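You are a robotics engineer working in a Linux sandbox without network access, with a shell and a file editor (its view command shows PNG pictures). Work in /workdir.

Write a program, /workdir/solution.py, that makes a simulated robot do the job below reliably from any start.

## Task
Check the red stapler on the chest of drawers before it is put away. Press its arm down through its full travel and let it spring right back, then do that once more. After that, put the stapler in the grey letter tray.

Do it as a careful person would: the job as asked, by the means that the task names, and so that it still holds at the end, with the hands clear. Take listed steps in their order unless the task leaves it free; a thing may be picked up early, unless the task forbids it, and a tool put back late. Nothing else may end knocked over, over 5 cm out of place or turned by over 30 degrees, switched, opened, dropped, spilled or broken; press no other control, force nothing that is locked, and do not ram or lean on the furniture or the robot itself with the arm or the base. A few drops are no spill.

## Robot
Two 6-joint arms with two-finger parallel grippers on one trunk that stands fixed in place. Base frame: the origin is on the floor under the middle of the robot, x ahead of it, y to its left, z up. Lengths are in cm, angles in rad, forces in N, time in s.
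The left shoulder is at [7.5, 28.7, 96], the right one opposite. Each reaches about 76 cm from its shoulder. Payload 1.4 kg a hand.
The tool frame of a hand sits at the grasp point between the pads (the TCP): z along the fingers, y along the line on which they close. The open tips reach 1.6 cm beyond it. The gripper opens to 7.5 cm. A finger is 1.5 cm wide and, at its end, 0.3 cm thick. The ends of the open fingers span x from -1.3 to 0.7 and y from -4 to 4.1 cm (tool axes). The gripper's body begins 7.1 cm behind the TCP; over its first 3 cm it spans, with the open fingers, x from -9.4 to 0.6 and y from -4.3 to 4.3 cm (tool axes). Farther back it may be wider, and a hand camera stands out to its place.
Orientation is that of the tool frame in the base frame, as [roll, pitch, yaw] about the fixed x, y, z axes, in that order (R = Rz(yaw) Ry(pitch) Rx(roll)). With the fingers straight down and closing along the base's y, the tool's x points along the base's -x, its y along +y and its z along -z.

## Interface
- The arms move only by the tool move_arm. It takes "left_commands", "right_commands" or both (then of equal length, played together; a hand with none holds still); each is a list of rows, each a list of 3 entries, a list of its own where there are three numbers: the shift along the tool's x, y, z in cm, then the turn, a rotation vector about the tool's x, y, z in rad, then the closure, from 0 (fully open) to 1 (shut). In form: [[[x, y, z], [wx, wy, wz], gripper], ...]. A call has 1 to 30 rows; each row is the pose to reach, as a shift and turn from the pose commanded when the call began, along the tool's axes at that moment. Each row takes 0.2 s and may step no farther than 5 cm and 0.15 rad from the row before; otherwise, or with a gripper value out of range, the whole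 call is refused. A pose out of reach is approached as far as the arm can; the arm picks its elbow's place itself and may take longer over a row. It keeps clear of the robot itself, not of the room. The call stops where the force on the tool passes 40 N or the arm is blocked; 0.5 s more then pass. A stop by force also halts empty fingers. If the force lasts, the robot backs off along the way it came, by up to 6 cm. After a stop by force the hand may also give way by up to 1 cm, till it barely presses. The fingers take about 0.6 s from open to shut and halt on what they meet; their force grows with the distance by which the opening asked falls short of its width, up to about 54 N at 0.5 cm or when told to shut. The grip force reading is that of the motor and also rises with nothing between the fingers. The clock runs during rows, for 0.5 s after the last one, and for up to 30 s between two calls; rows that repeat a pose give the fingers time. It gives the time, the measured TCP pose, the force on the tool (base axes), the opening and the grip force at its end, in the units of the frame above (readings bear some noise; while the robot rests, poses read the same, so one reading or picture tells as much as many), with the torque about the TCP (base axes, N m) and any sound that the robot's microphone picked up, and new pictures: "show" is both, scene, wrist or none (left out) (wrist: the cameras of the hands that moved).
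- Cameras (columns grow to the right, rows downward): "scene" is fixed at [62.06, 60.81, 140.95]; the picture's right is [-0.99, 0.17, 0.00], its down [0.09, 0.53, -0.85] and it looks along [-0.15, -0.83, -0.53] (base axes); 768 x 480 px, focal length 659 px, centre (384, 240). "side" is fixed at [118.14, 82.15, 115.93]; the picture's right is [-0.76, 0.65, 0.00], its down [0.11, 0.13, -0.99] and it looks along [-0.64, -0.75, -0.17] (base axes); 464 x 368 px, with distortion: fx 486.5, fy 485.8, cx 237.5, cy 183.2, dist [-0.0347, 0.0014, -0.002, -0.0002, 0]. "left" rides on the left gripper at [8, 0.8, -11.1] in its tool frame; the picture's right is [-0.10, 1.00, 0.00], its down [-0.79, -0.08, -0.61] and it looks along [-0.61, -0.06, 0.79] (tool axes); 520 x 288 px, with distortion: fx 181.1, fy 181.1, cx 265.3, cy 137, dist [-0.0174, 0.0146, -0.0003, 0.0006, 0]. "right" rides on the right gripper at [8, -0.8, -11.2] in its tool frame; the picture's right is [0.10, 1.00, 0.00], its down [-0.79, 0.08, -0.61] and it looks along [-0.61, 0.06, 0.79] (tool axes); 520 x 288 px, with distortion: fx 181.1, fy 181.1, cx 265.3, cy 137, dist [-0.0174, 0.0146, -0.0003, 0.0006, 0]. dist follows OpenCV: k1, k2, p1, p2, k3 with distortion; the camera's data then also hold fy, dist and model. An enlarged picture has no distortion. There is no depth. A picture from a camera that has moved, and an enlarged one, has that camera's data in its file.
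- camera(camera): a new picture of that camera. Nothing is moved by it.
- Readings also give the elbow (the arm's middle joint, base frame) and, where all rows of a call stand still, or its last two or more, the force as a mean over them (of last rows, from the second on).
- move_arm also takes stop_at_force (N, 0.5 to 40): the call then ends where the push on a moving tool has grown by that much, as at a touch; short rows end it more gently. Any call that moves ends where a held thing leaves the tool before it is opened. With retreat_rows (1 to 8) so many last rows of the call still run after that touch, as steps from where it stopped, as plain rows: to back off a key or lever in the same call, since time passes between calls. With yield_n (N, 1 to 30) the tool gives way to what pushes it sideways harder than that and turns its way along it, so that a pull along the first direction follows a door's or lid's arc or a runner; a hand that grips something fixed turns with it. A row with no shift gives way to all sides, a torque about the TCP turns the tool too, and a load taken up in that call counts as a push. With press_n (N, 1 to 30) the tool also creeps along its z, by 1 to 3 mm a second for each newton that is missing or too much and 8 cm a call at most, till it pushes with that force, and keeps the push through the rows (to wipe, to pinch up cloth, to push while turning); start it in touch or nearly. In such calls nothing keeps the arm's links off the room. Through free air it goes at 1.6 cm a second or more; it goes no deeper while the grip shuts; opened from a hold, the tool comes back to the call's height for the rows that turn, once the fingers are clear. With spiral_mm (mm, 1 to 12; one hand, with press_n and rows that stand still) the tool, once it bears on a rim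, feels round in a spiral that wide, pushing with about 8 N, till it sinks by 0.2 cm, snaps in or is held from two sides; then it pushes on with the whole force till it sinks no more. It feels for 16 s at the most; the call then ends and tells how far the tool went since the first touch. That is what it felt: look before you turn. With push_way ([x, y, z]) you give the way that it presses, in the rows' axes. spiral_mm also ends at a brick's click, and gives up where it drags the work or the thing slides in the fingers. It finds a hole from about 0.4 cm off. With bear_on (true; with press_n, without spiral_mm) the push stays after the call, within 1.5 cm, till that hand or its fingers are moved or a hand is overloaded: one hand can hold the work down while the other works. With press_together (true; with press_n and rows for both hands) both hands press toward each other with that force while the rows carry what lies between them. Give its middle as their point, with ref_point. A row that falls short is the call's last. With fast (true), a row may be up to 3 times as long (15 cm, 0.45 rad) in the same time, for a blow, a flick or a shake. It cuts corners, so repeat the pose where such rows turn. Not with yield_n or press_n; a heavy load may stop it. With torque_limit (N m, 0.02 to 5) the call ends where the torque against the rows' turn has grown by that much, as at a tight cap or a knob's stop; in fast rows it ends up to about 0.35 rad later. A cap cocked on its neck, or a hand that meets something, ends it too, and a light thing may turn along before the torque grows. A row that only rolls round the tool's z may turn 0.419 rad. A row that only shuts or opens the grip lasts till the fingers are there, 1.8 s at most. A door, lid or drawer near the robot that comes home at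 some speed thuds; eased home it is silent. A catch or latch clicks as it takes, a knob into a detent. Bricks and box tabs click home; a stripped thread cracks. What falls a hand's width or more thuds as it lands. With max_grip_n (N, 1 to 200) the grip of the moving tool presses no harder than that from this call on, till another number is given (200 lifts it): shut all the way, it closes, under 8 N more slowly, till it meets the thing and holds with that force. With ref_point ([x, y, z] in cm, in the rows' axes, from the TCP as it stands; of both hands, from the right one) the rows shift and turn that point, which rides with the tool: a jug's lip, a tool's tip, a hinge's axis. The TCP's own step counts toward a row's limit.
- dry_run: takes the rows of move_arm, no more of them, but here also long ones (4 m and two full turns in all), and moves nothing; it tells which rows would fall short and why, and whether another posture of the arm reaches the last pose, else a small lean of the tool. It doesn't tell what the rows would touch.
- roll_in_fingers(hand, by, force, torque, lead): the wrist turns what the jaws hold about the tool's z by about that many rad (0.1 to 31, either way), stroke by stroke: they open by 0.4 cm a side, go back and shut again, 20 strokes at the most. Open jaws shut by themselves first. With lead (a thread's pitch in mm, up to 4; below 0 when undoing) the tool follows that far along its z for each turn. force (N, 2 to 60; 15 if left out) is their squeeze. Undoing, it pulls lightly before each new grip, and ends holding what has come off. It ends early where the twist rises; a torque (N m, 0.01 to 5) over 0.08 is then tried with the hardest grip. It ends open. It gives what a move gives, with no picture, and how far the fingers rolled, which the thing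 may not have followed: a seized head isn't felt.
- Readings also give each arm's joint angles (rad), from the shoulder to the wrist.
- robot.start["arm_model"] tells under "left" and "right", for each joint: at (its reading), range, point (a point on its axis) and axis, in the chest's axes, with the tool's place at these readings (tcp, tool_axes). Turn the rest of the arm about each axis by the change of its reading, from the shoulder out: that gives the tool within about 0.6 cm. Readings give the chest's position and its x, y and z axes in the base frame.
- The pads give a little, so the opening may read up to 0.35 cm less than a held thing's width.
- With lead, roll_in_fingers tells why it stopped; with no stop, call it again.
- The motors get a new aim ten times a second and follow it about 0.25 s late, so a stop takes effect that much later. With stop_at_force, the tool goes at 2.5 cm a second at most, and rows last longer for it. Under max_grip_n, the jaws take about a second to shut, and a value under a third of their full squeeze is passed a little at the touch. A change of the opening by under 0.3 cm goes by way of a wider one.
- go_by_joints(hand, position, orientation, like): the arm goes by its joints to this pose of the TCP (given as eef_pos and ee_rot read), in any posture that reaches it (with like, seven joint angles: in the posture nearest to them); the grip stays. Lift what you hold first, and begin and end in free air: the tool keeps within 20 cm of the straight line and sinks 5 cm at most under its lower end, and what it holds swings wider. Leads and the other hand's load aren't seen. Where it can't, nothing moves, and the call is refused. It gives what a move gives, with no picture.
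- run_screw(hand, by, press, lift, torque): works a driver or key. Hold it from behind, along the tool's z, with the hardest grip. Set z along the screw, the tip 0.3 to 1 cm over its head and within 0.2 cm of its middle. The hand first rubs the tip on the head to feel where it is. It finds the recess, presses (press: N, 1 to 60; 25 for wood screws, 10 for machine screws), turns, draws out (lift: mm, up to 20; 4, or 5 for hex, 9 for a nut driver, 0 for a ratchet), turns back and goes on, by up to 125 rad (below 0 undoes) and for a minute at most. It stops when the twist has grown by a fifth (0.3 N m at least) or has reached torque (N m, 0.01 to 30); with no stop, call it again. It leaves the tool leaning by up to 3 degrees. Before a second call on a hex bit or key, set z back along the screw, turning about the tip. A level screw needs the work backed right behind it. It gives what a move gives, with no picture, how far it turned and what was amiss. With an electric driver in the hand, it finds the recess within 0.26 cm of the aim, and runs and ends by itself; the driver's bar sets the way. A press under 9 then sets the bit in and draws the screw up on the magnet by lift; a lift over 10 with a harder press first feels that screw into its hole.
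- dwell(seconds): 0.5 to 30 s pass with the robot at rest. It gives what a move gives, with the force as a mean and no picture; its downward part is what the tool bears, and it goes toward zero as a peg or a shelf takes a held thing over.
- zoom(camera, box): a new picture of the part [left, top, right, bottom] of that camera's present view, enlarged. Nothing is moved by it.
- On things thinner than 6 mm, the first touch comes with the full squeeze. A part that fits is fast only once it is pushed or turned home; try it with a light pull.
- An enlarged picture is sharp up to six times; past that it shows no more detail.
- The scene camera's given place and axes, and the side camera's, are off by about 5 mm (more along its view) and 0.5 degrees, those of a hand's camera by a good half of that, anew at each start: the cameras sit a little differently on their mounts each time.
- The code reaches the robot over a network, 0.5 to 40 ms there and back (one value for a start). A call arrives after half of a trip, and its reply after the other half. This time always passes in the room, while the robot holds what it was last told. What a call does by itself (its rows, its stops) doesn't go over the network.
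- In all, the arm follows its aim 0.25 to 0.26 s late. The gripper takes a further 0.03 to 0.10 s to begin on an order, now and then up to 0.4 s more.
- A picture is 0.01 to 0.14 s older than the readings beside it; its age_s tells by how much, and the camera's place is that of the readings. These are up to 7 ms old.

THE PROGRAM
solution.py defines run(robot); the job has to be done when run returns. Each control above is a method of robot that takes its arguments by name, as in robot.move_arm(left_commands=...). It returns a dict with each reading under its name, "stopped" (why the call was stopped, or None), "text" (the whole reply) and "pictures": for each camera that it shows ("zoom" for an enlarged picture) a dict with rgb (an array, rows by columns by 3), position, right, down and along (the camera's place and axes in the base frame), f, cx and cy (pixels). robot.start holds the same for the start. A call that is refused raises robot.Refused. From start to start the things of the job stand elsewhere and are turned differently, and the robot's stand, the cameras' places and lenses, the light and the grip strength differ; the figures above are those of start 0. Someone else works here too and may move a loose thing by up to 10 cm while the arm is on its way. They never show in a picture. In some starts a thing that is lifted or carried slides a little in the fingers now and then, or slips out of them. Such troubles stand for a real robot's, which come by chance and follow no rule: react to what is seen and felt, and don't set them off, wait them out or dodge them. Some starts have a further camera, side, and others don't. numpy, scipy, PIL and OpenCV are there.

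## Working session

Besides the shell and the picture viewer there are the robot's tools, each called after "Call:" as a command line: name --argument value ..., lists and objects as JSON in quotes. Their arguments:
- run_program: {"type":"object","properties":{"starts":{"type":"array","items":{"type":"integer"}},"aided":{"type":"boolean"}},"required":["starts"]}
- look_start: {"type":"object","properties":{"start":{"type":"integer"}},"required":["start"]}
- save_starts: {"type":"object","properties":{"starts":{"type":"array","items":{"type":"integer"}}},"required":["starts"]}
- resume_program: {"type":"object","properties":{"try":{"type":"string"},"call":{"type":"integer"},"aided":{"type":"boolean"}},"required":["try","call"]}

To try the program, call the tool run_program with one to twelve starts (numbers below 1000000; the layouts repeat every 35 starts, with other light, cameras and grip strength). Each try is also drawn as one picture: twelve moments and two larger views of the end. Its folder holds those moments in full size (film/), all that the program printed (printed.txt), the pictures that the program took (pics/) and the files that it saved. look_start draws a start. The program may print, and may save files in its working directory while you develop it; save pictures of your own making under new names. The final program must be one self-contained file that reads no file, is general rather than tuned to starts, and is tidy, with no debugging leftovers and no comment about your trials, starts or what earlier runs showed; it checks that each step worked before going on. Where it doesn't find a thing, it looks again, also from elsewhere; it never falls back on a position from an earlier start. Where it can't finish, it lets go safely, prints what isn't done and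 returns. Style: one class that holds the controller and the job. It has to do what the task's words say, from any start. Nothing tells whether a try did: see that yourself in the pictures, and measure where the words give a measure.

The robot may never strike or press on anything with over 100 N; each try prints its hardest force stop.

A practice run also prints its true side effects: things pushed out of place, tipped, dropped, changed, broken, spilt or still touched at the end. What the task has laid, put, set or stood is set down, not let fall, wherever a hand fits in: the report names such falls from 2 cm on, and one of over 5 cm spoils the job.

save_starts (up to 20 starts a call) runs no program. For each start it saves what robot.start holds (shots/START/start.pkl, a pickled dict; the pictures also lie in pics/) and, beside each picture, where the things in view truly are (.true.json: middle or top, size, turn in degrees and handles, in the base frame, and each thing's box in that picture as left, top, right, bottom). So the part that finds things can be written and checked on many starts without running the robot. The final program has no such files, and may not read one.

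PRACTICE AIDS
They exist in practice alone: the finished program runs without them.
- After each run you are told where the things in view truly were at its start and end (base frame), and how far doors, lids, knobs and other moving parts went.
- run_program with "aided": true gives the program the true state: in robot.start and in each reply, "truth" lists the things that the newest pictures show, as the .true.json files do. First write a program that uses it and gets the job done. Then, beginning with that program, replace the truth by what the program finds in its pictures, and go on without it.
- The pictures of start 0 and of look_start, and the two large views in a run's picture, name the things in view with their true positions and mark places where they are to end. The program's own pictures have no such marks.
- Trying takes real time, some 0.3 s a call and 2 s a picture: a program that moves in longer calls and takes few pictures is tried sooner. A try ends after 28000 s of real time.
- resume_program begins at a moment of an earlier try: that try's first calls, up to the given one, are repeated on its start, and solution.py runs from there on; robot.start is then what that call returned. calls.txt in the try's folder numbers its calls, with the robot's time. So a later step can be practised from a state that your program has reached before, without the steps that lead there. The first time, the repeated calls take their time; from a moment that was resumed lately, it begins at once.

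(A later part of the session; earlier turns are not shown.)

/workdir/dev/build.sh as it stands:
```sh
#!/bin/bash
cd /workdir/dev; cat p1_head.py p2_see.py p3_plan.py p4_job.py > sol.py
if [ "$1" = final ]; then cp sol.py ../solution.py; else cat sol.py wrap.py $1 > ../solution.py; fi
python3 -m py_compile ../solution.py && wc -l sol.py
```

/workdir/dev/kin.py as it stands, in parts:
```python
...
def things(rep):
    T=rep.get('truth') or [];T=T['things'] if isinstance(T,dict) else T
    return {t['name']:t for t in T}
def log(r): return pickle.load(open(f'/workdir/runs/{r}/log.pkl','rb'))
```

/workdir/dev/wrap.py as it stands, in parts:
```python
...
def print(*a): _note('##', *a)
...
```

```bash
cd /workdir/dev && cat wrap.py && cat ed.py && cat tr.sh && cat kin.py && cat sheet.py && cat tover.py && cat ttray2.py && ls && ls ../runs | tail -20
```

```text
# ======== practice logging wrapper
import pickle as _pk, traceback as _tb, inspect as _insp
np.set_printoptions(precision=2, suppress=True, linewidth=200)
_run = run
_lines = []
def _note(*a): _lines.append(' '.join(str(x) for x in a))
_print = print
def print(*a): _note('##', *a)
class _Spy:
    def __init__(s, r): s._r = r; s.start = r.start; s.Refused = r.Refused; s.log = [('start', {}, r.start)]
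    def __getattr__(s, name):
        def call(**kw):
            rep = getattr(s._r, name)(**kw)
            fr = _insp.currentframe().f_back; who = []; job = None
            while fr:
                if isinstance(fr.f_locals.get('self'), StaplerJob): who.append(fr.f_code.co_name); job = fr.f_locals['self']
                fr = fr.f_back
            who = [w for w in who if w not in ('play', 'move', 'run', 'view', 'g', '_fit', 'rise', 'fit_from_hand', 'hand_view', 'put_away', 'press_twice')][:2]
            s.log.append((name, dict(kw, who=who, bias=job.arm['shift'].copy(), skew=job.arm['skew'].copy(), errors=job.hand_errors.copy(), stapler=job.stapler, tray=job.tray), rep)); n = len(s.log) - 1
            tr = ''
            if rep.get('truth'):
                T = rep['truth']; T = {t['name']: t for t in (T['things'] if isinstance(T, dict) else T)}
                if 'stapler' in T: tr = f"T{T['stapler']['centre']} y{T['stapler']['yaw']} t{T['stapler']['tilt']} z{T['stapler']['foot_top_z'][0]} a{T.get('stapler arm', {}).get('now')}"
            if name == 'dwell': pass
            elif 'left_eef_pos' in rep:
                poses = _insp.currentframe().f_back.f_locals.get('steps'); p = np.array(rep['left_eef_pos'])
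                p = p - job.arm['shift']; e = p - poses[-1][0] if poses and 'left_commands' in kw else ''
                extra = [l for l in rep['text'].split('\n') if not l.startswith(('left_', 'right_', 'chest', 'time', 'left joints allow', 'right joints allow'))]
                _note(n, rep['time'], '<'.join(who), p, 'e', e, f'E{poses[-1][2]:.1f}' if poses else '', 'Fz', rep['left_wrist_force'][2], 'w', rep['left_grip_width'], tr, *(['!!', rep['stopped'], extra] if extra or rep['stopped'] else []))
            else: _note(n, name, kw.get('camera'), '<'.join(who), tr)
            return rep
        return call
_fh = StaplerJob.fit_from_hand
def _fit(self, guess, *a):
    f = _fh(self, guess, *a)
    _note('   hand', f and f"{middle_of(f)} d{middle_of(f) - middle_of(guess)} {np.degrees(turn_of(guess['axes'].T @ f['axes'])).round(1)} c{f['cost']:.0f} e{f['on_edge']:.2f} f{f['filled']:.2f} v{f['in_view']:.2f}")
    return f
StaplerJob.fit_from_hand = _fit
_fs = find_stapler
def find_stapler(*a):
    f = _fs(*a)
    _note('   far', f and f"{f['place']} {Rotation.from_matrix(f['axes']).as_euler('xyz', degrees=True).round()} b{badness(f):.0f} c{f['cost']:.0f} e{f['on_edge']:.2f} f{f['filled']:.2f} v{f['in_view']:.2f}")
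    return f
_ev = []
def _spy(name, show):
    f = getattr(StaplerJob, name)
    def g(self, *a, **k):
        r = f(self, *a, **k); t = show(self, r, *a)
        if name not in ('locate_tray', 'locate_stapler', 'sink_to', 'tray_stayed') or not r: _note('   >', name, r, t)
        if r is not None and np.ndim(r) == 0 and not r: _ev.append(f"{name}@{len(self.robot.log) - 1}")
        return r
    setattr(StaplerJob, name, g)
_spy('choose', lambda s, r, *a: '')
_spy('stroke', lambda s, r, *a: _ev.append('P') or '')
_spy('tray_stayed', lambda s, r: s.tray)
_spy('look_closely', lambda s, r: f"{s.arm['shift']} {np.degrees(turn_of(s.arm['skew'])).round(1)}")
_spy('stapler_stayed', lambda s, r: '')
def _h(s, r):
    e = r and f"h{s.hold[1]:.1f}/{np.degrees(s.hold[0]):.0f}"
    if e and e not in _ev: _ev.append(e)
    return r and s.hold
_spy('still_held', _h)
_spy('sink_to', lambda s, r, *a: '')
_spy('locate_tray', lambda s, r, *a: '')
_spy('locate_stapler', lambda s, r, *a: '')
_spy('rest_on', lambda s, r, *a: '')
_spy('grip', lambda s, r, *a: '')
_spy('lies_in_tray', lambda s, r: seen_from(s.tray, s.stapler['place']))
_al = alike
def alike(a, b):
    r = _al(a, b)
    if not r: _note('   unsteady'); _ev.append('~')
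    return r
_rs = red_share
def red_share(*a):
    r = _rs(*a)
    if _insp.currentframe().f_back.f_code.co_name != 'fit_stapler': _note('   red_share', round(r, 2)); _ev.append(f'r{r:.2f}')
    return r
_ft = find_tray
def find_tray(*a):
    f = _ft(*a); _note('   tray', round(f[0], 2), f[1]); return f
def run(robot):
    spy = _Spy(robot)
    try: _run(spy)
    except Exception: print('CRASH', _tb.format_exc())
    finally:
        _pk.dump(spy.log, open('log.pkl', 'wb')); open('trace.txt', 'w').write('\n'.join(_lines) + '\n')
        _print([l for l in _lines if l.startswith('##')][-1][:300].replace(': the stapler was pressed twice and lies in the letter tray.', ''), *_ev, *[f'STOP@{n}' for n, l in enumerate(spy.log) if l[2].get('stopped') or 'out of reach' in l[2].get('text', '')])
def edit(name,*pairs):
    p=open(name).read()
    for a,b in pairs:
        if isinstance(a,tuple):
            i=p.index(a[0]);j=p.index(a[1],i);p=p[:i]+b+p[j:]
        else:
            assert p.count(a)==1,(p.count(a),a);p=p.replace(a,b)
    open(name,'w').write(p)
#!/bin/bash
# tr.sh run first last
awk -v a=$2 -v b=$3 '{ if ($1 ~ /^[0-9]+$/ && substr($0,1,1)!=" ") n=$1; if (n>=a && n<=b) print }' /workdir/runs/$1/trace.txt | grep -vE "^[0-9]+ (zoom|camera)" | sed "s/!! None \['stops so far: [0-9]*'\]//; s/the commanded pose is now.*//" | cut -c1-${4:-230}
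import numpy as np, pickle, json
from scipy.spatial.transform import Rotation as Rot
def rotm(axis,a):
    x,y,z=axis; K=np.array([[0,-z,y],[z,0,-x],[-y,x,0]])
    return np.eye(3)+np.sin(a)*K+(1-np.cos(a))*K@K
class Arm:
    def __init__(s,start,hand):
        m=start['arm_model'][hand]
        s.idx=[i for i in range(7) if np.linalg.norm(m['axis'][i])>.5]
        C=np.array(start['chest axes']).T; c=np.array(start['chest position'])
        s.q0=np.array(m['at'])[s.idx]; s.lim=np.array(m['range'])[s.idx]
        s.pt=np.array(m['point'])[s.idx]@C.T+c
        ax=np.array(m['axis'])[s.idx]@C.T; s.ax=ax/np.linalg.norm(ax,axis=1)[:,None]
        s.p0=C@np.array(m['tcp'])+c; s.R0=Rot.from_matrix(C@np.array(m['tool_axes']).T).as_matrix()
    def fk(s,q):
        R=np.eye(3);t=np.zeros(3);P=[];A=[]
        for i in range(6):
            P.append(R@s.pt[i]+t);A.append(R@s.ax[i])
            Ri=rotm(s.ax[i],q[i]-s.q0[i]); t=t+R@(s.pt[i]-Ri@s.pt[i]); R=R@Ri
        p=R@s.p0+t;P=np.array(P);A=np.array(A)
        J=np.vstack([np.cross(A,p-P).T,A.T])
        return p,R@s.R0,J,P
    def ik(s,p,R,q=None):
        q=np.array([.4,.9,2.2,.6,1.57,0.]) if q is None else q.copy()
        W=np.array([1,1,1,20,20,20])
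        for it in range(60):
            pp,RR,J,_=s.fk(q)
            e=np.r_[p-pp,Rot.from_matrix(R@RR.T).as_rotvec()]*W
            if np.linalg.norm(e)<.02: return q,True
            J=J*W[:,None]
            dq=np.linalg.solve(J.T@J+.3*np.eye(6),J.T@e)
            q=np.clip(q+dq*min(1,.4/np.abs(dq).max()),s.lim[:,0],s.lim[:,1])
        return q,False
def toolR(head,tilt):
    d=np.array([np.cos(head),np.sin(head),0]);u=np.array([0,0,1.])
    z=d*np.sin(tilt)-u*np.cos(tilt); y=np.cross(u,d); return np.c_[np.cross(y,z),y,z]
def load(s):
    d=pickle.load(open(f'/workdir/shots/{s}/start.pkl','rb'));th={}
    for c in ['scene','left','right','side']:
        try:
            for t in json.load(open(f'/workdir/shots/{s}/pics/000_{c}.true.json'))['things']: th.setdefault(t['name'],t)
        except FileNotFoundError: pass
    return d,th
if __name__=='__main__':
  np.set_printoptions(precision=2,suppress=True,linewidth=200)
  for s in range(35):
    d,th=load(s);out=[]
    for hand in('left','right'):
        A=Arm(d,hand)
        yaw=np.radians(th['stapler']['yaw']);c=np.array(th['stapler']['centre'])
        h=yaw if np.cos(yaw)*(c[0]-6)+np.sin(yaw)*(c[1]-A.pt[0][1])>0 else yaw+np.pi
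        def mint(p,h):
            for t in range(0,91,3):
                q,ok=A.ik(p,toolR(h,np.radians(t)))
                if ok and q[2]<2.75: return t
        tc=np.array(th['letter tray']['centre']);hp=np.array(th['stapler arm']['handles'][0])
        rad=lambda p:np.arctan2(p[1]-A.pt[0][1],p[0]-6)
        out.append((hand,'grasp',mint(np.r_[c[:2],82.5],h),'press',mint(hp,h),mint(hp,rad(hp)),'tray',mint(tc,rad(tc))))
    print(s,round(np.degrees((yaw+np.pi/2)%np.pi-np.pi/2)),out)
def things(rep):
    T=rep.get('truth') or [];T=T['things'] if isinstance(T,dict) else T
    return {t['name']:t for t in T}
def log(r): return pickle.load(open(f'/workdir/runs/{r}/log.pkl','rb'))
import sys,cv2,numpy as np
def sheet(files,out,cols=3,w=520,h=300):
    ims=[]
    for f in files:
        im=cv2.imread(f) if isinstance(f,str) else f
        k=min(w/im.shape[1],h/im.shape[0]);im=cv2.resize(im,None,fx=k,fy=k,interpolation=cv2.INTER_AREA if k<1 else cv2.INTER_CUBIC)
        o=np.zeros((h,w,3),np.uint8);o[:im.shape[0],:im.shape[1]]=im[:h,:w]
        if isinstance(f,str): cv2.putText(o,f.split('/')[-1][:-4],(4,14),0,.45,(0,255,255),1)
        ims.append(o)
    while len(ims)%cols: ims.append(ims[0]*0)
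    cv2.imwrite(out,np.vstack([np.hstack(ims[i:i+cols]) for i in range(0,len(ims),cols)]))
if __name__=='__main__': sheet(sys.argv[2:],'/workdir/pics/a.png',int(sys.argv[1]))
from kin import *
from sol import *
from sheet import sheet
import sys
np.set_printoptions(precision=2,suppress=True,linewidth=200)
ims=[]
for a in sys.argv[1:]:
    r,n=a.split(':');L=log(r)
    for n in map(int,n.split(',')):
        name,kw,rep=L[n];v=make_view(rep['pictures']['left']);rd=[l[2] for l in L[:n] if 'left_eef_pos' in l[2]][-1];P=np.array(rd['left_eef_pos']);B=kw['skew'].T
        v.update({k:B@v[k] for k in('right','down','along')},position=P-kw['bias']+B@(v['position']-P))
        FROM_HAND=.4*np.eye(8,6)@error_modes(joint_lines(L[0][2]['arm_model']['left'],rd['left_joint angles']),middle_of(kw['stapler'])-P+kw['bias'])
        g=stapler_at(middle_of(kw['stapler']),kw['stapler']['axes'])
        O=red_outlines(v);f=min([fit_stapler(v,o,g,FROM_HAND) for o in O],key=lambda f:f['cost'])
        print(n,middle_of(f)-middle_of(g),np.degrees(turn_of(g['axes'].T@f['axes'])),{k:round(float(f[k]),2) for k in('cost','on_edge','filled','in_view','dark_base')})
        im=cv2.resize(v['rgb'].clip(0,255).astype(np.uint8)[...,::-1],None,fx=3,fy=3,interpolation=cv2.INTER_CUBIC)
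        for p in arm_pieces(v,f):cv2.polylines(im,[np.rint(p*3+1).astype(np.int32)],True,(0,255,0),1)
        for o in O:
            for p in o:cv2.circle(im,tuple(np.rint(p*3+1).astype(int).tolist()),1,(255,255,0),-1)
        c=project(v,middle_of(f));x=int(np.clip(c[0]-90,0,340))*3
        ims.append(im[:540,x:x+540])
sheet(ims,'/workdir/pics/a.png',3,500,500)
from kin import *
from sol import *
from multiprocessing import Pool
np.set_printoptions(precision=1,suppress=True,linewidth=200)
def one(s):
    d,th=load(s);t=th['letter tray'];T=np.r_[t['centre'][:2],np.radians(t['yaw'])];out=[]
    for c in ('scene','side'):
        if c not in d['pictures']:continue
        v=make_view(d['pictures'][c]);m,spot=find_tray(v);st=find_stapler(v)
        off=st['place'][:2]-th['stapler']['centre'][:2] if st else np.zeros(2)
        out.append((s,c,round(m,2),seen_from(T,spot[:2]),seen_from(T,spot[:2]-off),round(np.degrees((spot[2]-T[2]+np.pi/2)%(2*np.pi)-np.pi/2)),st is not None))
    return out
if __name__=='__main__':
    import sys,os
    S=sorted(int(x) for x in os.listdir('/workdir/shots') if int(x)>=int(sys.argv[1]))
    R=[o for r in Pool(2).map(one,S) for o in r]
    for c in('scene','side'):
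        E=np.array([o[4] for o in R if o[1]==c and o[6]]);print(c,len(E),'mean',E.mean(0),'rms',np.sqrt((E**2).mean(0)),'flips',sum(abs(o[5])>90 for o in R if o[1]==c),'min match',min(o[2] for o in R if o[1]==c))
    for o in R:
        if np.abs(o[4]).max()>1.3 or abs((o[5]+90)%180-90)>3 or (not o[6] and o[1]=='scene'):print(*o)
base.py
build.sh
ed.py
fitshape.py
fitshape2.py
kin.py
mkset.py
p1_head.py
p2_see.py
p3_plan.py
p3_v2.py
p4_job.py
p4_old.py
p4_v2.py
per.py
sheet.py
sol.py
thand.py
tov2.py
tover.py
tplan.py
tpost.py
tr.sh
tsim.py
tst.py
ttray.py
ttray2.py
wrap.py
x_block.py
x_look.py
x_post.py
014_start14
014_start4
014_start6
015_start0
015_start10
015_start12
015_start13
015_start4
015_start9
016_start0
017_start0
018_start4
019_start15
019_start17
019_start18
019_start19
019_start20
019_start21
019_start23
019_start4
```

View /workdir/start0/pics/000_scene.png

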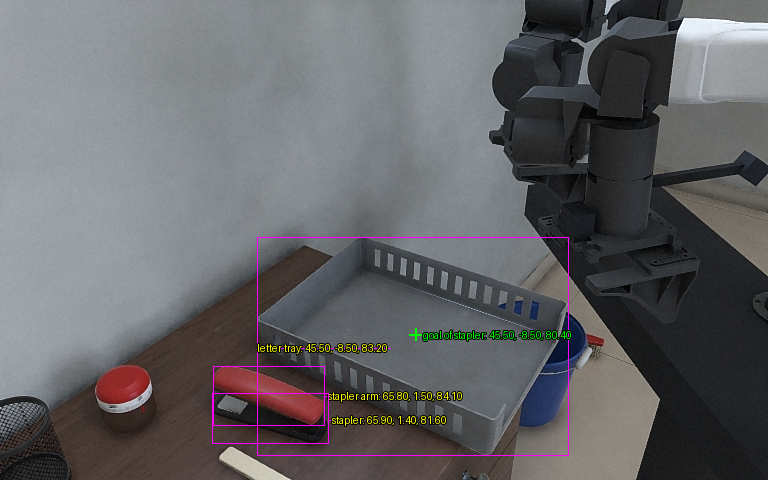

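```bash
cd /workdir/dev && ./build.sh && timeout 570 python3 ttray2.py 0
```

```text
1030 sol.py
scene 75 mean [-0.1  0.1] rms [0.4 0.4] flips 6 min match 0.48
side 72 mean [-0.1 -0.1] rms [0.8 0.5] flips 2 min match 0.52
1 side 0.68 [ 2.8 -0.1] [ 3.5 -0.7] -1 True
13 side 0.77 [0.1 0.2] [ 1.3 -1.6] 1 True
44 side 0.75 [-1.9 -0.6] [-1.7 -0.5] 0 True
48 scene 0.48 [-0.3 -0.4] [ 0.1 -1.7] 1 True
59 side 0.65 [ 3.9 -0.4] [ 1.5 -0.1] 180 True
60 side 0.81 [-0.5 -1.8] [-0.6 -1.5] -1 True
62 scene 0.76 [0.3 0.1] [-1.4  0.7] 1 True
81 side 0.72 [-1.1  0.2] [1.6 0.7] 0 True
```

Call:
run_program --starts '[5,24,26,27,28,29,30,31,32,33,34,25]' --aided true

```text
start 5: the program ran to its end; ended at 109 s after 104 calls; force stops 0; side effects: none; picture: runs/020_start5/film.png
truly, at the start (base frame, cm): stapler arm middle [62.7, 5.2, 84.1], turned to -0.0 degrees (shut 0.0, open 9.0); stapler middle [62.8, 5.1, 81.6], turned 140.0 degrees; tray top [51.7, -12.1, 80.4], turned -130.0 degrees; letter tray middle [51.7, -12.1, 83.2], turned -130.0 degrees
truly, at the end (base frame, cm): stapler arm middle [51.1, -14.5, 84.5], turned to -0.0 degrees (shut 0.0, open 9.0); stapler middle [51.1, -14.6, 82.0], turned 119.0 degrees; tray top [51.7, -12.1, 80.4], turned -129.0 degrees; letter tray middle [51.7, -12.1, 83.2], turned -129.0 degrees
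truly, parts that move: stapler arm turns from 0 (shut) to 9 (open) degrees: -0 at the start, -0 to 9 on the way, -0 at the end; top chest drawer slides from 0 (shut) to 343 (open) mm: 0 at the start, 0 to 0 on the way, 0 at the end; dial turns from 0 (shut) to 355 (open) degrees: 0 at the start, 0 to 0 on the way, 0 at the end; second chest drawer slides from 0 (shut) to 343 (open) mm: 0 at the start, 0 to 0 on the way, 0 at the end
## Done P P r0.91 h3.6/49

start 24: the program ran to its end; ended at 107 s after 106 calls; force stops 0; side effects: none; picture: runs/020_start24/film.png
truly, at the start (base frame, cm): stapler arm middle [65.0, 7.2, 84.1], turned to -0.0 degrees (shut 0.0, open 9.0); stapler middle [65.1, 7.1, 81.6], turned 142.0 degrees; tray top [55.6, -14.8, 80.4], turned -126.0 degrees; letter tray middle [55.6, -14.8, 83.2], turned -126.0 degrees
truly, at the end (base frame, cm): stapler arm middle [49.7, -11.2, 84.5], turned to -0.0 degrees (shut 0.0, open 9.0); stapler middle [49.8, -11.3, 82.0], turned 145.0 degrees; tray top [55.6, -14.9, 80.4], turned -126.0 degrees; letter tray middle [55.6, -14.9, 83.2], turned -126.0 degrees
truly, parts that move: stapler arm turns from 0 (shut) to 9 (open) degrees: -0 at the start, -0 to 8.8 on the way, -0 at the end; top chest drawer slides from 0 (shut) to 343 (open) mm: 0 at the start, 0 to 0 on the way, 0 at the end; dial turns from 0 (shut) to 355 (open) degrees: 0 at the start, 0 to 0 on the way, 0 at the end; second chest drawer slides from 0 (shut) to 343 (open) mm: 0 at the start, 0 to 0 on the way, 0 at the end
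## Done P P r0.86 h3.0/40

start 26: the program ran to its end; ended at 152 s after 143 calls; force stops 0; side effects: none; picture: runs/020_start26/film.png
truly, at the start (base frame, cm): stapler arm middle [62.2, 8.2, 84.1], turned to -0.0 degrees (shut 0.0, open 9.0); stapler middle [62.1, 8.3, 81.6], turned -62.0 degrees; tray top [58.0, -20.2, 80.4], turned 31.0 degrees; letter tray middle [58.0, -20.2, 83.2], turned 31.0 degrees
truly, at the end (base frame, cm): stapler arm middle [53.2, -15.8, 84.5], turned to -0.0 degrees (shut 0.0, open 9.0); stapler middle [53.2, -15.7, 82.0], turned -64.0 degrees; tray top [58.0, -20.3, 80.4], turned 31.0 degrees; letter tray middle [58.0, -20.3, 83.2], turned 31.0 degrees
truly, parts that move: stapler arm turns from 0 (shut) to 9 (open) degrees: -0 at the start, -0 to 9 on the way, -0 at the end; top chest drawer slides from 0 (shut) to 343 (open) mm: 0 at the start, 0 to 0 on the way, 0 at the end; dial turns from 0 (shut) to 355 (open) degrees: 0 at the start, 0 to 0 on the way, 0 at the end; second chest drawer slides from 0 (shut) to 343 (open) mm: 0 at the start, 0 to 0 on the way, 0 at the end
## Done P stroke@33 look_closely@37 P P r0.79 h3.6/50

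start 27: the program ran to its end; ended at 138 s after 140 calls; force stops 0; side effects: none; picture: runs/020_start27/film.png
truly, at the start (base frame, cm): stapler arm middle [59.3, 12.4, 84.1], turned to -0.0 degrees (shut 0.0, open 9.0); stapler middle [59.2, 12.5, 81.6], turned -48.0 degrees; tray top [54.4, -12.0, 80.4], turned -135.0 degrees; letter tray middle [54.4, -12.0, 83.2], turned -135.0 degrees
truly, at the end (base frame, cm): stapler arm middle [56.5, -15.4, 84.5], turned to -0.0 degrees (shut 0.0, open 9.0); stapler middle [56.4, -15.3, 82.0], turned -40.0 degrees; tray top [54.6, -12.2, 80.4], turned -135.0 degrees; letter tray middle [54.6, -12.2, 83.2], turned -135.0 degrees
truly, parts that move: stapler arm turns from 0 (shut) to 9 (open) degrees: -0 at the start, -0 to 9 on the way, -0 at the end; top chest drawer slides from 0 (shut) to 343 (open) mm: 0 at the start, 0 to 0 on the way, 0 at the end; dial turns from 0 (shut) to 355 (open) degrees: 0 at the start, 0 to 0 on the way, 0 at the end; second chest drawer slides from 0 (shut) to 343 (open) mm: 0 at the start, 0 to 0 on the way, 0 at the end
## Done P stroke@35 look_closely@39 P P r0.90 h3.5/51

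start 28: the program ran to its end; ended at 110 s after 104 calls; force stops 0; side effects: none; picture: runs/020_start28/film.png
truly, at the start (base frame, cm): stapler arm middle [55.2, 10.8, 84.1], turned to -0.0 degrees (shut 0.0, open 9.0); stapler middle [55.1, 10.7, 81.6], turned 37.0 degrees; tray top [54.9, -16.4, 80.4], turned -46.0 degrees; letter tray middle [54.9, -16.4, 83.2], turned -46.0 degrees
truly, at the end (base frame, cm): stapler arm middle [51.0, -16.2, 84.5], turned to -0.0 degrees (shut 0.0, open 9.0); stapler middle [50.9, -16.1, 82.0], turned -46.0 degrees; tray top [55.0, -16.5, 80.4], turned -46.0 degrees; letter tray middle [55.0, -16.5, 83.2], turned -46.0 degrees
truly, parts that move: stapler arm turns from 0 (shut) to 9 (open) degrees: -0 at the start, -0 to 9 on the way, -0 at the end; top chest drawer slides from 0 (shut) to 343 (open) mm: 0 at the start, 0 to 0 on the way, 0 at the end; dial turns from 0 (shut) to 355 (open) degrees: 0 at the start, 0 to 0 on the way, 0 at the end; second chest drawer slides from 0 (shut) to 343 (open) mm: 0 at the start, 0 to 0 on the way, 0 at the end
## Done P P r0.78 h3.4/42

start 29: the program ran to its end; ended at 108 s after 107 calls; force stops 0; side effects: none; picture: runs/020_start29/film.png
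truly, at the start (base frame, cm): stapler arm middle [59.2, 10.3, 84.1], turned to -0.0 degrees (shut 0.0, open 9.0); stapler middle [59.0, 10.4, 81.6], turned -32.0 degrees; tray top [55.3, -17.1, 80.4], turned 45.0 degrees; letter tray middle [55.3, -17.1, 83.2], turned 45.0 degrees
truly, at the end (base frame, cm): stapler arm middle [49.2, -13.7, 84.5], turned to -0.0 degrees (shut 0.0, open 9.0); stapler middle [49.1, -13.6, 82.0], turned -46.0 degrees; tray top [55.4, -17.2, 80.4], turned 45.0 degrees; letter tray middle [55.4, -17.2, 83.2], turned 45.0 degrees
truly, parts that move: stapler arm turns from 0 (shut) to 9 (open) degrees: -0 at the start, -0 to 9 on the way, -0 at the end; top chest drawer slides from 0 (shut) to 343 (open) mm: 0 at the start, 0 to 0 on the way, 0 at the end; dial turns from 0 (shut) to 355 (open) degrees: 0 at the start, 0 to 0 on the way, 0 at the end; second chest drawer slides from 0 (shut) to 343 (open) mm: 0 at the start, 0 to 0 on the way, 0 at the end
## Done P P r0.91 h3.6/40

start 30: the program ran to its end; ended at 105 s after 103 calls; force stops 0; side effects: none; picture: runs/020_start30/film.png
truly, at the start (base frame, cm): stapler arm middle [70.4, 8.1, 84.1], turned to -0.0 degrees (shut 0.0, open 9.0); stapler middle [70.3, 8.1, 81.6], turned -2.0 degrees; tray top [65.0, -13.0, 80.4], turned 108.0 degrees; index card middle [63.3, 27.0, 80.1], turned -88.0 degrees; letter tray middle [65.0, -13.0, 83.2], turned 108.0 degrees
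truly, at the end (base frame, cm): stapler arm middle [56.6, -14.3, 84.5], turned to -0.0 degrees (shut 0.0, open 9.0); stapler middle [56.6, -14.2, 82.0], turned -63.0 degrees; tray top [65.1, -13.2, 80.4], turned 108.0 degrees; index card middle [63.3, 27.0, 80.1], turned -88.0 degrees
truly, parts that move: stapler arm turns from 0 (shut) to 9 (open) degrees: -0 at the start, -0 to 9 on the way, -0 at the end; top chest drawer slides from 0 (shut) to 343 (open) mm: 0 at the start, 0 to 0 on the way, 0 at the end; dial turns from 0 (shut) to 355 (open) degrees: 0 at the start, 0 to 0 on the way, 0 at the end; second chest drawer slides from 0 (shut) to 343 (open) mm: 0 at the start, 0 to 0 on the way, 0 at the end
## Done P P r0.89 h3.7/48

start 31: the program ran to its end; ended at 100 s after 101 calls; force stops 0; side effects: none; picture: runs/020_start31/film.png
truly, at the start (base frame, cm): stapler arm middle [59.5, 4.6, 84.1], turned to -0.0 degrees (shut 0.0, open 9.0); stapler middle [59.5, 4.7, 81.6], turned -56.0 degrees; tray top [56.0, -17.5, 80.4], turned -135.0 degrees; letter tray middle [56.0, -17.5, 83.2], turned -135.0 degrees
truly, at the end (base frame, cm): stapler arm middle [51.0, -13.2, 84.5], turned to -0.0 degrees (shut 0.0, open 9.0); stapler middle [50.9, -13.1, 82.0], turned -44.0 degrees; tray top [56.2, -17.7, 80.4], turned -135.0 degrees; letter tray middle [56.2, -17.7, 83.2], turned -135.0 degrees
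truly, parts that move: stapler arm turns from 0 (shut) to 9 (open) degrees: -0 at the start, -0 to 9 on the way, -0 at the end; top chest drawer slides from 0 (shut) to 343 (open) mm: 0 at the start, 0 to 0 on the way, 0 at the end; dial turns from 0 (shut) to 355 (open) degrees: 0 at the start, 0 to 0 on the way, 0 at the end; second chest drawer slides from 0 (shut) to 343 (open) mm: 0 at the start, 0 to 0 on the way, 0 at the end
## Done P P r0.77 h3.4/40

start 32: the program ran to its end; ended at 161 s after 160 calls; force stops 0; side effects: none; picture: runs/020_start32/film.png
truly, at the start (base frame, cm): stapler arm middle [63.9, 13.5, 84.1], turned to -0.0 degrees (shut 0.0, open 9.0); stapler middle [63.9, 13.6, 81.6], turned -67.0 degrees; tray top [61.2, -11.7, 80.4], turned -135.0 degrees; letter tray middle [61.2, -11.7, 83.2], turned -135.0 degrees
truly, at the end (base frame, cm): stapler arm middle [58.1, -8.8, 84.5], turned to -0.0 degrees (shut 0.0, open 9.0); stapler middle [58.0, -8.7, 82.0], turned -45.0 degrees; tray top [61.7, -12.2, 80.4], turned -135.0 degrees; letter tray middle [61.7, -12.2, 83.2], turned -135.0 degrees; cream paper creaser middle [76.6, 16.0, 80.3], turned 138.0 degrees; top chest drawer middle [70.0, 13.5, 67.9], slid to 0.0 (shut 0.0, open 34.3); dial middle [86.3, 1.4, 84.8], turned to 0.0 degrees (shut 0.0, open 355.0); kitchen timer middle [86.3, 1.4, 81.7], turned -135.0 degrees
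truly, parts that move: stapler arm turns from 0 (shut) to 9 (open) degrees: -0 at the start, -0 to 9 on the way, -0 at the end; top chest drawer slides from 0 (shut) to 343 (open) mm: 0 at the start, 0 to 0 on the way, 0 at the end; dial turns from 0 (shut) to 355 (open) degrees: 0 at the start, 0 to 0 on the way, 0 at the end; second chest drawer slides from 0 (shut) to 343 (open) mm: 0 at the start, 0 to 0 on the way, 0 at the end
## Done P stroke@34 look_closely@38 P P r0.82 h3.8/49 look_closely@145

start 33: the program ran to its end; ended at 141 s after 128 calls; force stops 0; side effects: none; picture: runs/020_start33/film.png
truly, at the start (base frame, cm): stapler arm middle [67.8, 7.7, 84.1], turned to -0.0 degrees (shut 0.0, open 9.0); stapler middle [67.7, 7.8, 81.6], turned -52.0 degrees; tray top [54.0, -8.1, 80.4], turned -123.0 degrees; letter tray middle [54.0, -8.1, 83.2], turned -123.0 degrees
truly, at the end (base frame, cm): stapler arm middle [55.7, -11.3, 84.5], turned to -0.0 degrees (shut 0.0, open 9.0); stapler middle [55.6, -11.2, 82.0], turned -43.0 degrees; tray top [52.5, -9.8, 80.4], turned -122.0 degrees; letter tray middle [52.5, -9.8, 83.2], turned -122.0 degrees
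truly, parts that move: stapler arm turns from 0 (shut) to 9 (open) degrees: -0 at the start, -0 to 9 on the way, -0 at the end; dial turns from 0 (shut) to 355 (open) degrees: 0 at the start, 0 to 0 on the way, 0 at the end; top chest drawer slides from 0 (shut) to 343 (open) mm: 0 at the start, 0 to 0 on the way, 0 at the end; second chest drawer slides from 0 (shut) to 343 (open) mm: 0 at the start, 0 to 0 on the way, 0 at the end
## Done P look_closely@33 P r0.82 h3.2/48

start 34: the program ran to its end; ended at 142 s after 134 calls; force stops 0; side effects: none; picture: runs/020_start34/film.png
truly, at the start (base frame, cm): stapler arm middle [57.3, 12.4, 84.1], turned to -0.0 degrees (shut 0.0, open 9.0); stapler middle [57.3, 12.2, 81.6], turned 117.0 degrees; tray top [51.0, -8.6, 80.4], turned -135.0 degrees; letter tray middle [51.0, -8.6, 83.2], turned -135.0 degrees; cream paper creaser middle [66.4, 19.2, 80.3], turned 138.0 degrees
truly, at the end (base frame, cm): stapler arm middle [53.3, -10.8, 84.5], turned to -0.0 degrees (shut 0.0, open 9.0); stapler middle [53.4, -10.9, 82.0], turned 136.0 degrees; tray top [51.0, -8.6, 80.4], turned -135.0 degrees; letter tray middle [51.0, -8.6, 83.2], turned -135.0 degrees; cream paper creaser middle [66.4, 19.2, 80.3], turned 138.0 degrees
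truly, parts that move: stapler arm turns from 0 (shut) to 9 (open) degrees: -0 at the start, -0 to 9 on the way, -0 at the end; top chest drawer slides from 0 (shut) to 343 (open) mm: 0 at the start, 0 to 0 on the way, 0 at the end; dial turns from 0 (shut) to 355 (open) degrees: 0 at the start, 0 to 0 on the way, 0 at the end; second chest drawer slides from 0 (shut) to 343 (open) mm: 0 at the start, 0 to 0 on the way, 0 at the end
## Done look_closely@27 P P r0.92 h2.7/47

start 25: the program ran to its end; ended at 163 s after 154 calls; force stops 0; side effects: none; picture: runs/020_start25/film.png
truly, at the start (base frame, cm): stapler arm middle [57.6, 13.7, 84.1], turned to -0.0 degrees (shut 0.0, open 9.0); stapler middle [57.6, 13.9, 81.6], turned -62.0 degrees; tray top [49.6, -11.3, 80.4], turned -154.0 degrees; letter tray middle [49.6, -11.3, 83.2], turned -154.0 degrees
truly, at the end (base frame, cm): stapler arm middle [48.4, -13.0, 84.5], turned to -0.0 degrees (shut 0.0, open 9.0); stapler middle [48.3, -12.9, 82.0], turned -38.0 degrees; tray top [49.8, -11.5, 80.4], turned -154.0 degrees; letter tray middle [49.8, -11.5, 83.2], turned -154.0 degrees
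truly, parts that move: stapler arm turns from 0 (shut) to 9 (open) degrees: -0 at the start, -0 to 9 on the way, -0 at the end; top chest drawer slides from 0 (shut) to 343 (open) mm: 0 at the start, 0 to 0 on the way, 0 at the end; dial turns from 0 (shut) to 355 (open) degrees: 0 at the start, 0 to 0 on the way, 0 at the end; second chest drawer slides from 0 (shut) to 343 (open) mm: 0 at the start, 0 to 0 on the way, 0 at the end
## Done P P r0.95 h3.2/41 still_held@77 r0.94 h3.4/42 STOP@77
```

```bash
cd /workdir/dev && ./tr.sh 020_start33 20 112 200
```

```text
   hand [69.97  7.47 83.64] d[ 0.78  0.75 -0.56] [-1.   0.3 -0.8] c14 e0.82 f0.96 v0.72
   > look_closely True [-1.85  1.2   1.3 ] [-2.2  0.3  2.3]
22 26.7 line_up<hover [65.77 10.9  89.52] e [-0.03 -0.09  0.78] E0.0 Fz 1.4 w 0.0 T[67.7, 7.8, 81.6] y-52.0 t0 z80.0 a-0.0
   hand [69.23  6.67 84.14] d[ 0.04 -0.05 -0.06] [-0.   0.8 -0.6] c9 e0.86 f0.96 v0.69
   > look_closely True [-1.78  1.25  1.17] [-2.8 -0.2  1.7]
28 31.7 stroke [64.71 11.68 85.29] e [-0.85  0.27 -0.16] E4.8 Fz 8.4 w 0.0 T[62.8, 7.0, 81.6] y-97.0 t0 z80.0 a9.0 !! None ['heard: thud']
29 34.0 stroke [65.81 11.23 91.04] e [-0.03  0.16  0.4 ] E0.0 Fz -1.1 w 0.0 T[62.8, 7.0, 81.6] y-97.0 t0 z80.0 a-0.0
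   > stroke True 
   hand None
   > look_closely False [-1.81  1.27  1.18] [-2.8 -0.2  1.7]
34 38.6 travel<survey [61.32 12.15 98.36] e [ 0.35 -0.01 -0.64] E0.0 Fz 1.2 w 0.0 T[62.8, 7.0, 81.6] y-97.0 t0 z80.0 a-0.0
35 44.5 travel<survey [ 25.56  46.79 101.66] e [ 0.14 -0.13 -0.09] E0.0 Fz -0.5 w 0.0 T[62.8, 7.0, 81.6] y-97.0 t0 z80.0 a-0.0
   far [64.16  5.75 80.  ] [ 0.  0. 83.] b17 c7 e1.00 f0.96 v0.86
   far [64.16  5.85 80.  ] [ 0.  0. 84.] b11 c3 e1.00 f0.98 v0.82
   far [62.93  6.06 80.01] [ 0.  1. 82.] b24 c11 e0.86 f0.95 v0.72
   far [63.01  6.16 80.  ] [ 0.  0. 83.] b21 c6 e0.95 f0.97 v0.68
   tray 0.79 [ 54.25 -11.     4.16]
   tray 0.65 [ 53.   -10.     4.16]
42 53.1 travel<take_bearings [55.04  9.8  99.43] e [-0.06  0.19  0.43] E0.0 Fz -2.4 w 7.49 T[62.8, 7.0, 81.6] y-97.0 t0 z80.0 a-0.0
43 55.1 travel<take_bearings [58.29  8.17 94.96] e [-0.05 -0.1   0.46] E0.0 Fz -0.1 w 7.49 T[62.8, 7.0, 81.6] y-97.0 t0 z80.0 a-0.0
   > stapler_stayed True 
   hand [63.86  5.57 84.66] d[-0.3  -0.3   0.46] [-1.2 -0.3  1. ] c7 e0.92 f0.95 v0.98
   > look_closely True [-2.26  0.59  1.28] [-3.1 -2.1  3.4]
   > choose [4.6  3.49 0.94 0.  ] 
49 59.3 travel<approach [55.32 10.1  98.36] e [ 0.28 -0.1  -0.64] E0.0 Fz 0.8 w 7.49 T[62.8, 7.0, 81.6] y-97.0 t0 z80.0 a-0.0
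50 63.9 travel<approach [60.24 11.94 99.44] e [ 0.01 -0.1   0.44] E0.0 Fz -1.9 w 7.49 T[62.8, 7.0, 81.6] y-97.0 t0 z80.0 a-0.0
51 66.4 travel<approach [64.32 11.32 90.68] e [-0.12 -0.11  0.49] E0.0 Fz -0.9 w 7.49 T[62.8, 7.0, 81.6] y-97.0 t0 z80.0 a-0.0
   hand [64.69  6.41 84.01] d[ 0.53  0.54 -0.19] [-0.   0.3  0.1] c7 e0.98 f0.95 v0.70
   > look_closely True [-1.92  1.6   1.1 ] [-1.7 -0.2  2.4]
57 70.2 line_up<hover [64.47 11.29 89.08] e [ 0.04 -0.14  0.51] E0.0 Fz 1.9 w 0.0 T[62.8, 7.0, 81.6] y-97.0 t0 z80.0 a-0.0
   hand [64.21  5.76 84.16] d[ 0.05 -0.11 -0.04] [ 0.3  0.5 -0.1] c10 e0.90 f0.95 v0.63
   > look_closely True [-1.81  1.54  1.02] [-2.1  0.1  2.3]
63 75.2 stroke [64.18 12.19 85.2 ] e [-0.27  0.2  -0.08] E4.8 Fz 5.0 w 0.0 T[62.8, 7.0, 81.6] y-97.0 t0 z80.0 a9.0 !! None ['heard: thud']
64 77.5 stroke [64.52 11.76 90.91] e [0.11 0.19 0.44] E0.0 Fz -0.3 w 0.0 T[62.8, 7.0, 81.6] y-97.0 t0 z80.0 a-0.0
   > stroke True 
   hand [64.21  5.59 84.26] d[ 0.05 -0.27  0.05] [-0.5  0.  -0.6] c8 e0.88 f0.95 v0.67
   > look_closely True [-1.79  1.29  1.07] [-2.2 -0.4  1.7]
   > choose [0.   3.56 0.89 3.3  7.5 ] 
69 82.4 travel<approach [64.08  6.03 89.7 ] e [-0.08  0.17 -0.95] E0.0 Fz -1.3 w 0.0 T[62.8, 7.0, 81.6] y-97.0 t0 z80.0 a-0.0
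70 83.5 travel<approach [64.16  6.13 89.96] e [ 0.01  0.27 -0.2 ] E0.0 Fz -2.3 w 0.0 T[62.8, 7.0, 81.6] y-97.0 t0 z80.0 a-0.0
   hand [64.13  5.52 84.2 ] d[-0.03 -0.35 -0.  ] [-0.2 -0.  -0.4] c4 e0.98 f0.96 v0.73
   > look_closely True [-1.83  0.8   1.15] [-2.6 -0.5  1.4]
76 87.3 line_up<hover [64.14  6.24 87.37] e [-0.02  0.37 -0.73] E0.0 Fz 0.1 w 7.49 T[62.8, 7.0, 81.6] y-97.0 t0 z80.0 a-0.0
   hand [64.07  5.98 84.31] d[-0.09  0.11  0.11] [0.4 0.3 0.2] c6 e0.96 f0.96 v0.71
   > look_closely True [-1.87  0.92  1.25] [-2.9 -0.1  1.6]
82 91.5 sink_to<grip [64.31  5.97 85.  ] e [ 0.11  0.22 -0.2 ] E0.0 Fz -0.2 w 7.49 T[62.8, 7.0, 81.6] y-97.0 t0 z80.0 a-0.0
83 93.0 sink_to<grip [64.36  5.97 83.84] e [0.18 0.21 0.34] E0.0 Fz 1.6 w 7.49 T[62.8, 7.0, 81.6] y-97.0 t0 z80.0 a-0.0
84 94.1 sink_to<grip [64.23  5.98 83.32] e [0.07 0.22 0.36] E0.0 Fz 1.1 w 7.49 T[62.8, 7.0, 81.6] y-97.0 t0 z80.0 a-0.0
   red_share 0.82
89 98.0 set_opening<grip [64.31  5.91 83.22] e [0.15 0.15 0.26] E0.0 Fz 0.8 w 3.52 T[63.0, 6.8, 81.6] y-75.0 t0 z80.0 a0.1
   hand [63.3   5.54 84.68] d[-0.86 -0.33  0.48] [-1.8  6.1 10.1] c16 e0.77 f0.90 v0.53
   > still_held True [0.84 3.21 0.07]
   > grip True 
94 102.3 comes_free [64.11  5.98 84.66] e [-0.05  0.22 -0.55] E-2.3 Fz -3.4 w 3.52 T[62.7, 6.9, 82.9] y-75.0 t1 z81.3 a-0.0
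   hand [63.24  5.6  86.31] d[ 0.11 -0.01  0.15] [-0.4  0.1  1.1] c11 e0.76 f0.92 v0.52
   > still_held True [0.84 3.21 0.07]
100 107.1 lift_clear<carry [62.17  6.49 93.82] e [ 0.32  0.12 -0.39] E-2.3 Fz -1.3 w 3.52 T[60.8, 7.3, 92.0] y-75.0 t1 z90.4 a-0.0
   hand [61.35  5.84 95.37] d[ 0.01 -0.27  0.03] [ 0.4 -0.2  0.1] c9 e0.89 f0.95 v0.52
   > still_held True [0.84 3.21 0.07]
105 112.8 carry [ 56.25 -11.72  94.36] e [-0.02  0.41  0.12] E-2.3 Fz -5.6 w 3.52 T[55.0, -10.1, 92.1] y-44.0 t5 z89.8 a-0.0
   hand [ 55.96 -11.97  95.59] d[ 0.06  0.39 -0.11] [ 0.4 -0.8  3.8] c11 e0.84 f0.93 v0.52
   > still_held True [0.84 3.21 0.07]
111 118.0 carry [ 56.83 -12.3   86.43] e [0.03 0.28 0.82] E-2.3 Fz -0.8 w 3.52 T[55.5, -11.1, 84.2] y-43.0 t3 z82.3 a-0.0
```

```bash
cd /workdir/dev && ./tr.sh 020_start25 62 84 260; echo; ./tr.sh 020_start32 132 160 200; python3 - <<'E'
from kin import *
for r in ('020_start33','020_start32'):
    last=None
    for n,l in enumerate(log(r)):
        t=things(l[2]).get('letter tray')
        if t and t['centre']!=last: print(r,n,t['centre'],t['yaw']);last=t['centre']
E
```

```text
   red_share 0.95
66 65.8 set_opening<grip [58.69 12.57 83.17] e [0.22 0.14 0.61] E0.0 Fz 2.1 w 3.46 T[57.6, 13.8, 81.6] y-62.0 t0 z80.0 a0.1
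   hand [58.61 12.47 84.33] d[ 0.15 -0.03  0.13] [4.2 2.1 1. ] c6 e0.92 f0.95 v0.60
   > still_held True [ 0.72  3.17 -0.04]
   > grip True 
71 70.2 comes_free [58.23 12.74 83.82] e [-0.24  0.31 -1.35] E-2.3 Fz -6.0 w 3.46 T[57.0, 14.0, 82.1] y-63.0 t2 z80.3 a-0.0
   hand [58.19 12.58 84.99] d[-0.   -0.06  0.01] [-0.   0.3 -0.4] c6 e0.91 f0.96 v0.60
   > still_held True [ 0.72  3.17 -0.04]
77 74.6 lift_clear<carry [59.19 12.33 92.55] e [ 0.71 -0.1  -1.61] E-2.3 Fz 0.7 w 0.0 T[57.2, 14.0, 81.6] y-62.0 t0 z80.0 a-0.0 !! stopped in row 9 (left hand): the held thing left the tool; 
   > still_held False False
78 76.3 set_opening<let_go [59.12 12.33 92.43] e [-0.07  0.   -0.12] E0.0 Fz 0.5 w 6.24 T[57.2, 14.0, 81.6] y-62.0 t0 z80.0 a-0.0
79 77.5 let_go [59.04 12.37 92.39] e [-0.16  0.05 -0.61] E0.0 Fz -1.9 w 6.24 T[57.2, 14.0, 81.6] y-62.0 t0 z80.0 a-0.0
80 79.6 travel<survey [57.43 12.77 97.99] e [ 0.23  0.02 -1.01] E0.0 Fz -0.2 w 6.24 T[57.2, 14.0, 81.6] y-62.0 t0 z80.0 a-0.0
81 80.3 regain_command<travel [57.23 12.82 97.96] e   Fz -2.2 w 6.24 T[57.2, 14.0, 81.6] y-62.0 t0 z80.0 a-0.0
82 86.2 travel<survey [ 23.67  48.81 101.99] e [ 0.05 -0.24  0.  ] E0.0 Fz -2.3 w 6.24 T[57.2, 14.0, 81.6] y-62.0 t0 z80.0 a-0.0
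   far [58.25 12.48 80.  ] [ -0.   0. 118.] b13 c6 e0.93 f0.95 v0.89
   far [58.08 12.6  80.  ] [  0.   0. 117.] b15 c2 e1.00 f0.98 v0.85

   hand None
   > still_held True [0.86 3.79 4.38]
135 131.3 rest_on<carry [55.43 -5.49 85.59] e [ 0.31 -0.    1.4 ] E0.0 Fz 4.0 w 3.35 T[57.9, -8.7, 82.9] y-45.0 t7 z80.3 a-0.0
136 132.4 rest_on<carry [55.33 -5.51 85.  ] e [ 0.2  -0.01  0.81] E0.9 Fz 2.0 w 3.35 T[58.0, -8.8, 82.5] y-45.0 t4 z80.4 a-0.0
137 133.6 rest_on<carry [55.25 -5.34 84.64] e [0.12 0.16 0.45] E1.8 Fz 2.7 w 3.35 T[58.0, -8.8, 82.3] y-45.0 t2 z80.4 a-0.0
138 134.7 rest_on<carry [55.1  -5.25 84.21] e [-0.03  0.25  0.02] E2.7 Fz 2.4 w 3.35 T[58.0, -8.8, 82.0] y-45.0 t1 z80.4 a0.0
139 135.9 rest_on<carry [55.1  -5.24 84.17] e [-0.04  0.26 -0.02] E3.6 Fz 3.7 w 3.35 T[58.0, -8.8, 82.0] y-45.0 t1 z80.4 a-0.0
   > rest_on True 
140 137.4 set_opening<let_go [54.45 -4.85 83.19] e [-0.68  0.65 -1.  ] E3.6 Fz 2.6 w 6.15 T[58.0, -8.7, 82.0] y-45.0 t0 z80.4 a-0.0
141 141.0 let_go [55.11 -5.38 91.82] e [-0.03  0.13 -1.18] E0.0 Fz -1.9 w 6.15 T[58.0, -8.7, 82.0] y-45.0 t0 z80.4 a-0.0
   hand None
   > look_closely False [-0.63  0.42 -0.36] [-0.4  0.2 -2.7]
146 145.2 travel<survey [55.12 -5.37 97.74] e [ 0.03  0.1  -1.26] E0.0 Fz -3.0 w 6.15 T[58.0, -8.7, 82.0] y-45.0 t0 z80.4 a-0.0
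147 149.9 travel<survey [ 29.28  16.47 102.02] e [ 0.23 -0.06 -0.1 ] E0.0 Fz 1.7 w 6.15 T[58.0, -8.7, 82.0] y-45.0 t0 z80.4 a-0.0
   far [58.45 -9.5  80.  ] [  0.   0. 136.] b12 c6 e0.98 f0.97 v1.04
   far [58.52 -9.42 80.  ] [  0.   0. 136.] b7 c2 e1.00 f0.98 v1.01
   far [57.24 -9.99 80.  ] [  0.   0. 136.] b23 c10 e0.92 f0.96 v1.00
   far [57.22 -9.57 80.  ] [  1.  -0. 135.] b20 c7 e0.96 f0.98 v0.90
   tray 0.72 [ 61.5  -11.75   7.08]
   tray 0.69 [ 60.75 -11.5    3.92]
154 156.4 travel<take_bearings [46.87 -0.34 99.34] e [0.03 0.31 0.34] E0.0 Fz 3.7 w 7.45 T[58.0, -8.7, 82.0] y-45.0 t0 z80.4 a-0.0
155 159.2 travel<take_bearings [49.64 -2.59 94.83] e [-0.12  0.25  0.33] E0.0 Fz -2.7 w 7.45 T[58.0, -8.7, 82.0] y-45.0 t0 z80.4 a-0.0
   > stapler_stayed True 
   hand [58.85 -8.81 84.18] d[ 0.33  0.6  -0.03] [-0.3 -0.3  0.6] c4 e1.00 f0.95 v0.79
   > look_closely True [-0.32  0.81 -0.34] [-0.5  0.9 -1.8]
   > lies_in_tray True [-0.42  3.77]
## Done: the stapler was pressed twice and lies in the letter tray.
020_start33 0 [54.0, -8.1, 83.2] -123.0
020_start33 28 [52.3, -9.7, 83.2] -122.0
020_start33 117 [52.5, -9.8, 83.2] -122.0
020_start32 0 [61.2, -11.7, 83.2] -135.0
020_start32 135 [61.6, -12.0, 83.2] -135.0
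020_start32 136 [61.7, -12.1, 83.2] -135.0
020_start32 137 [61.7, -12.2, 83.2] -135.0
```

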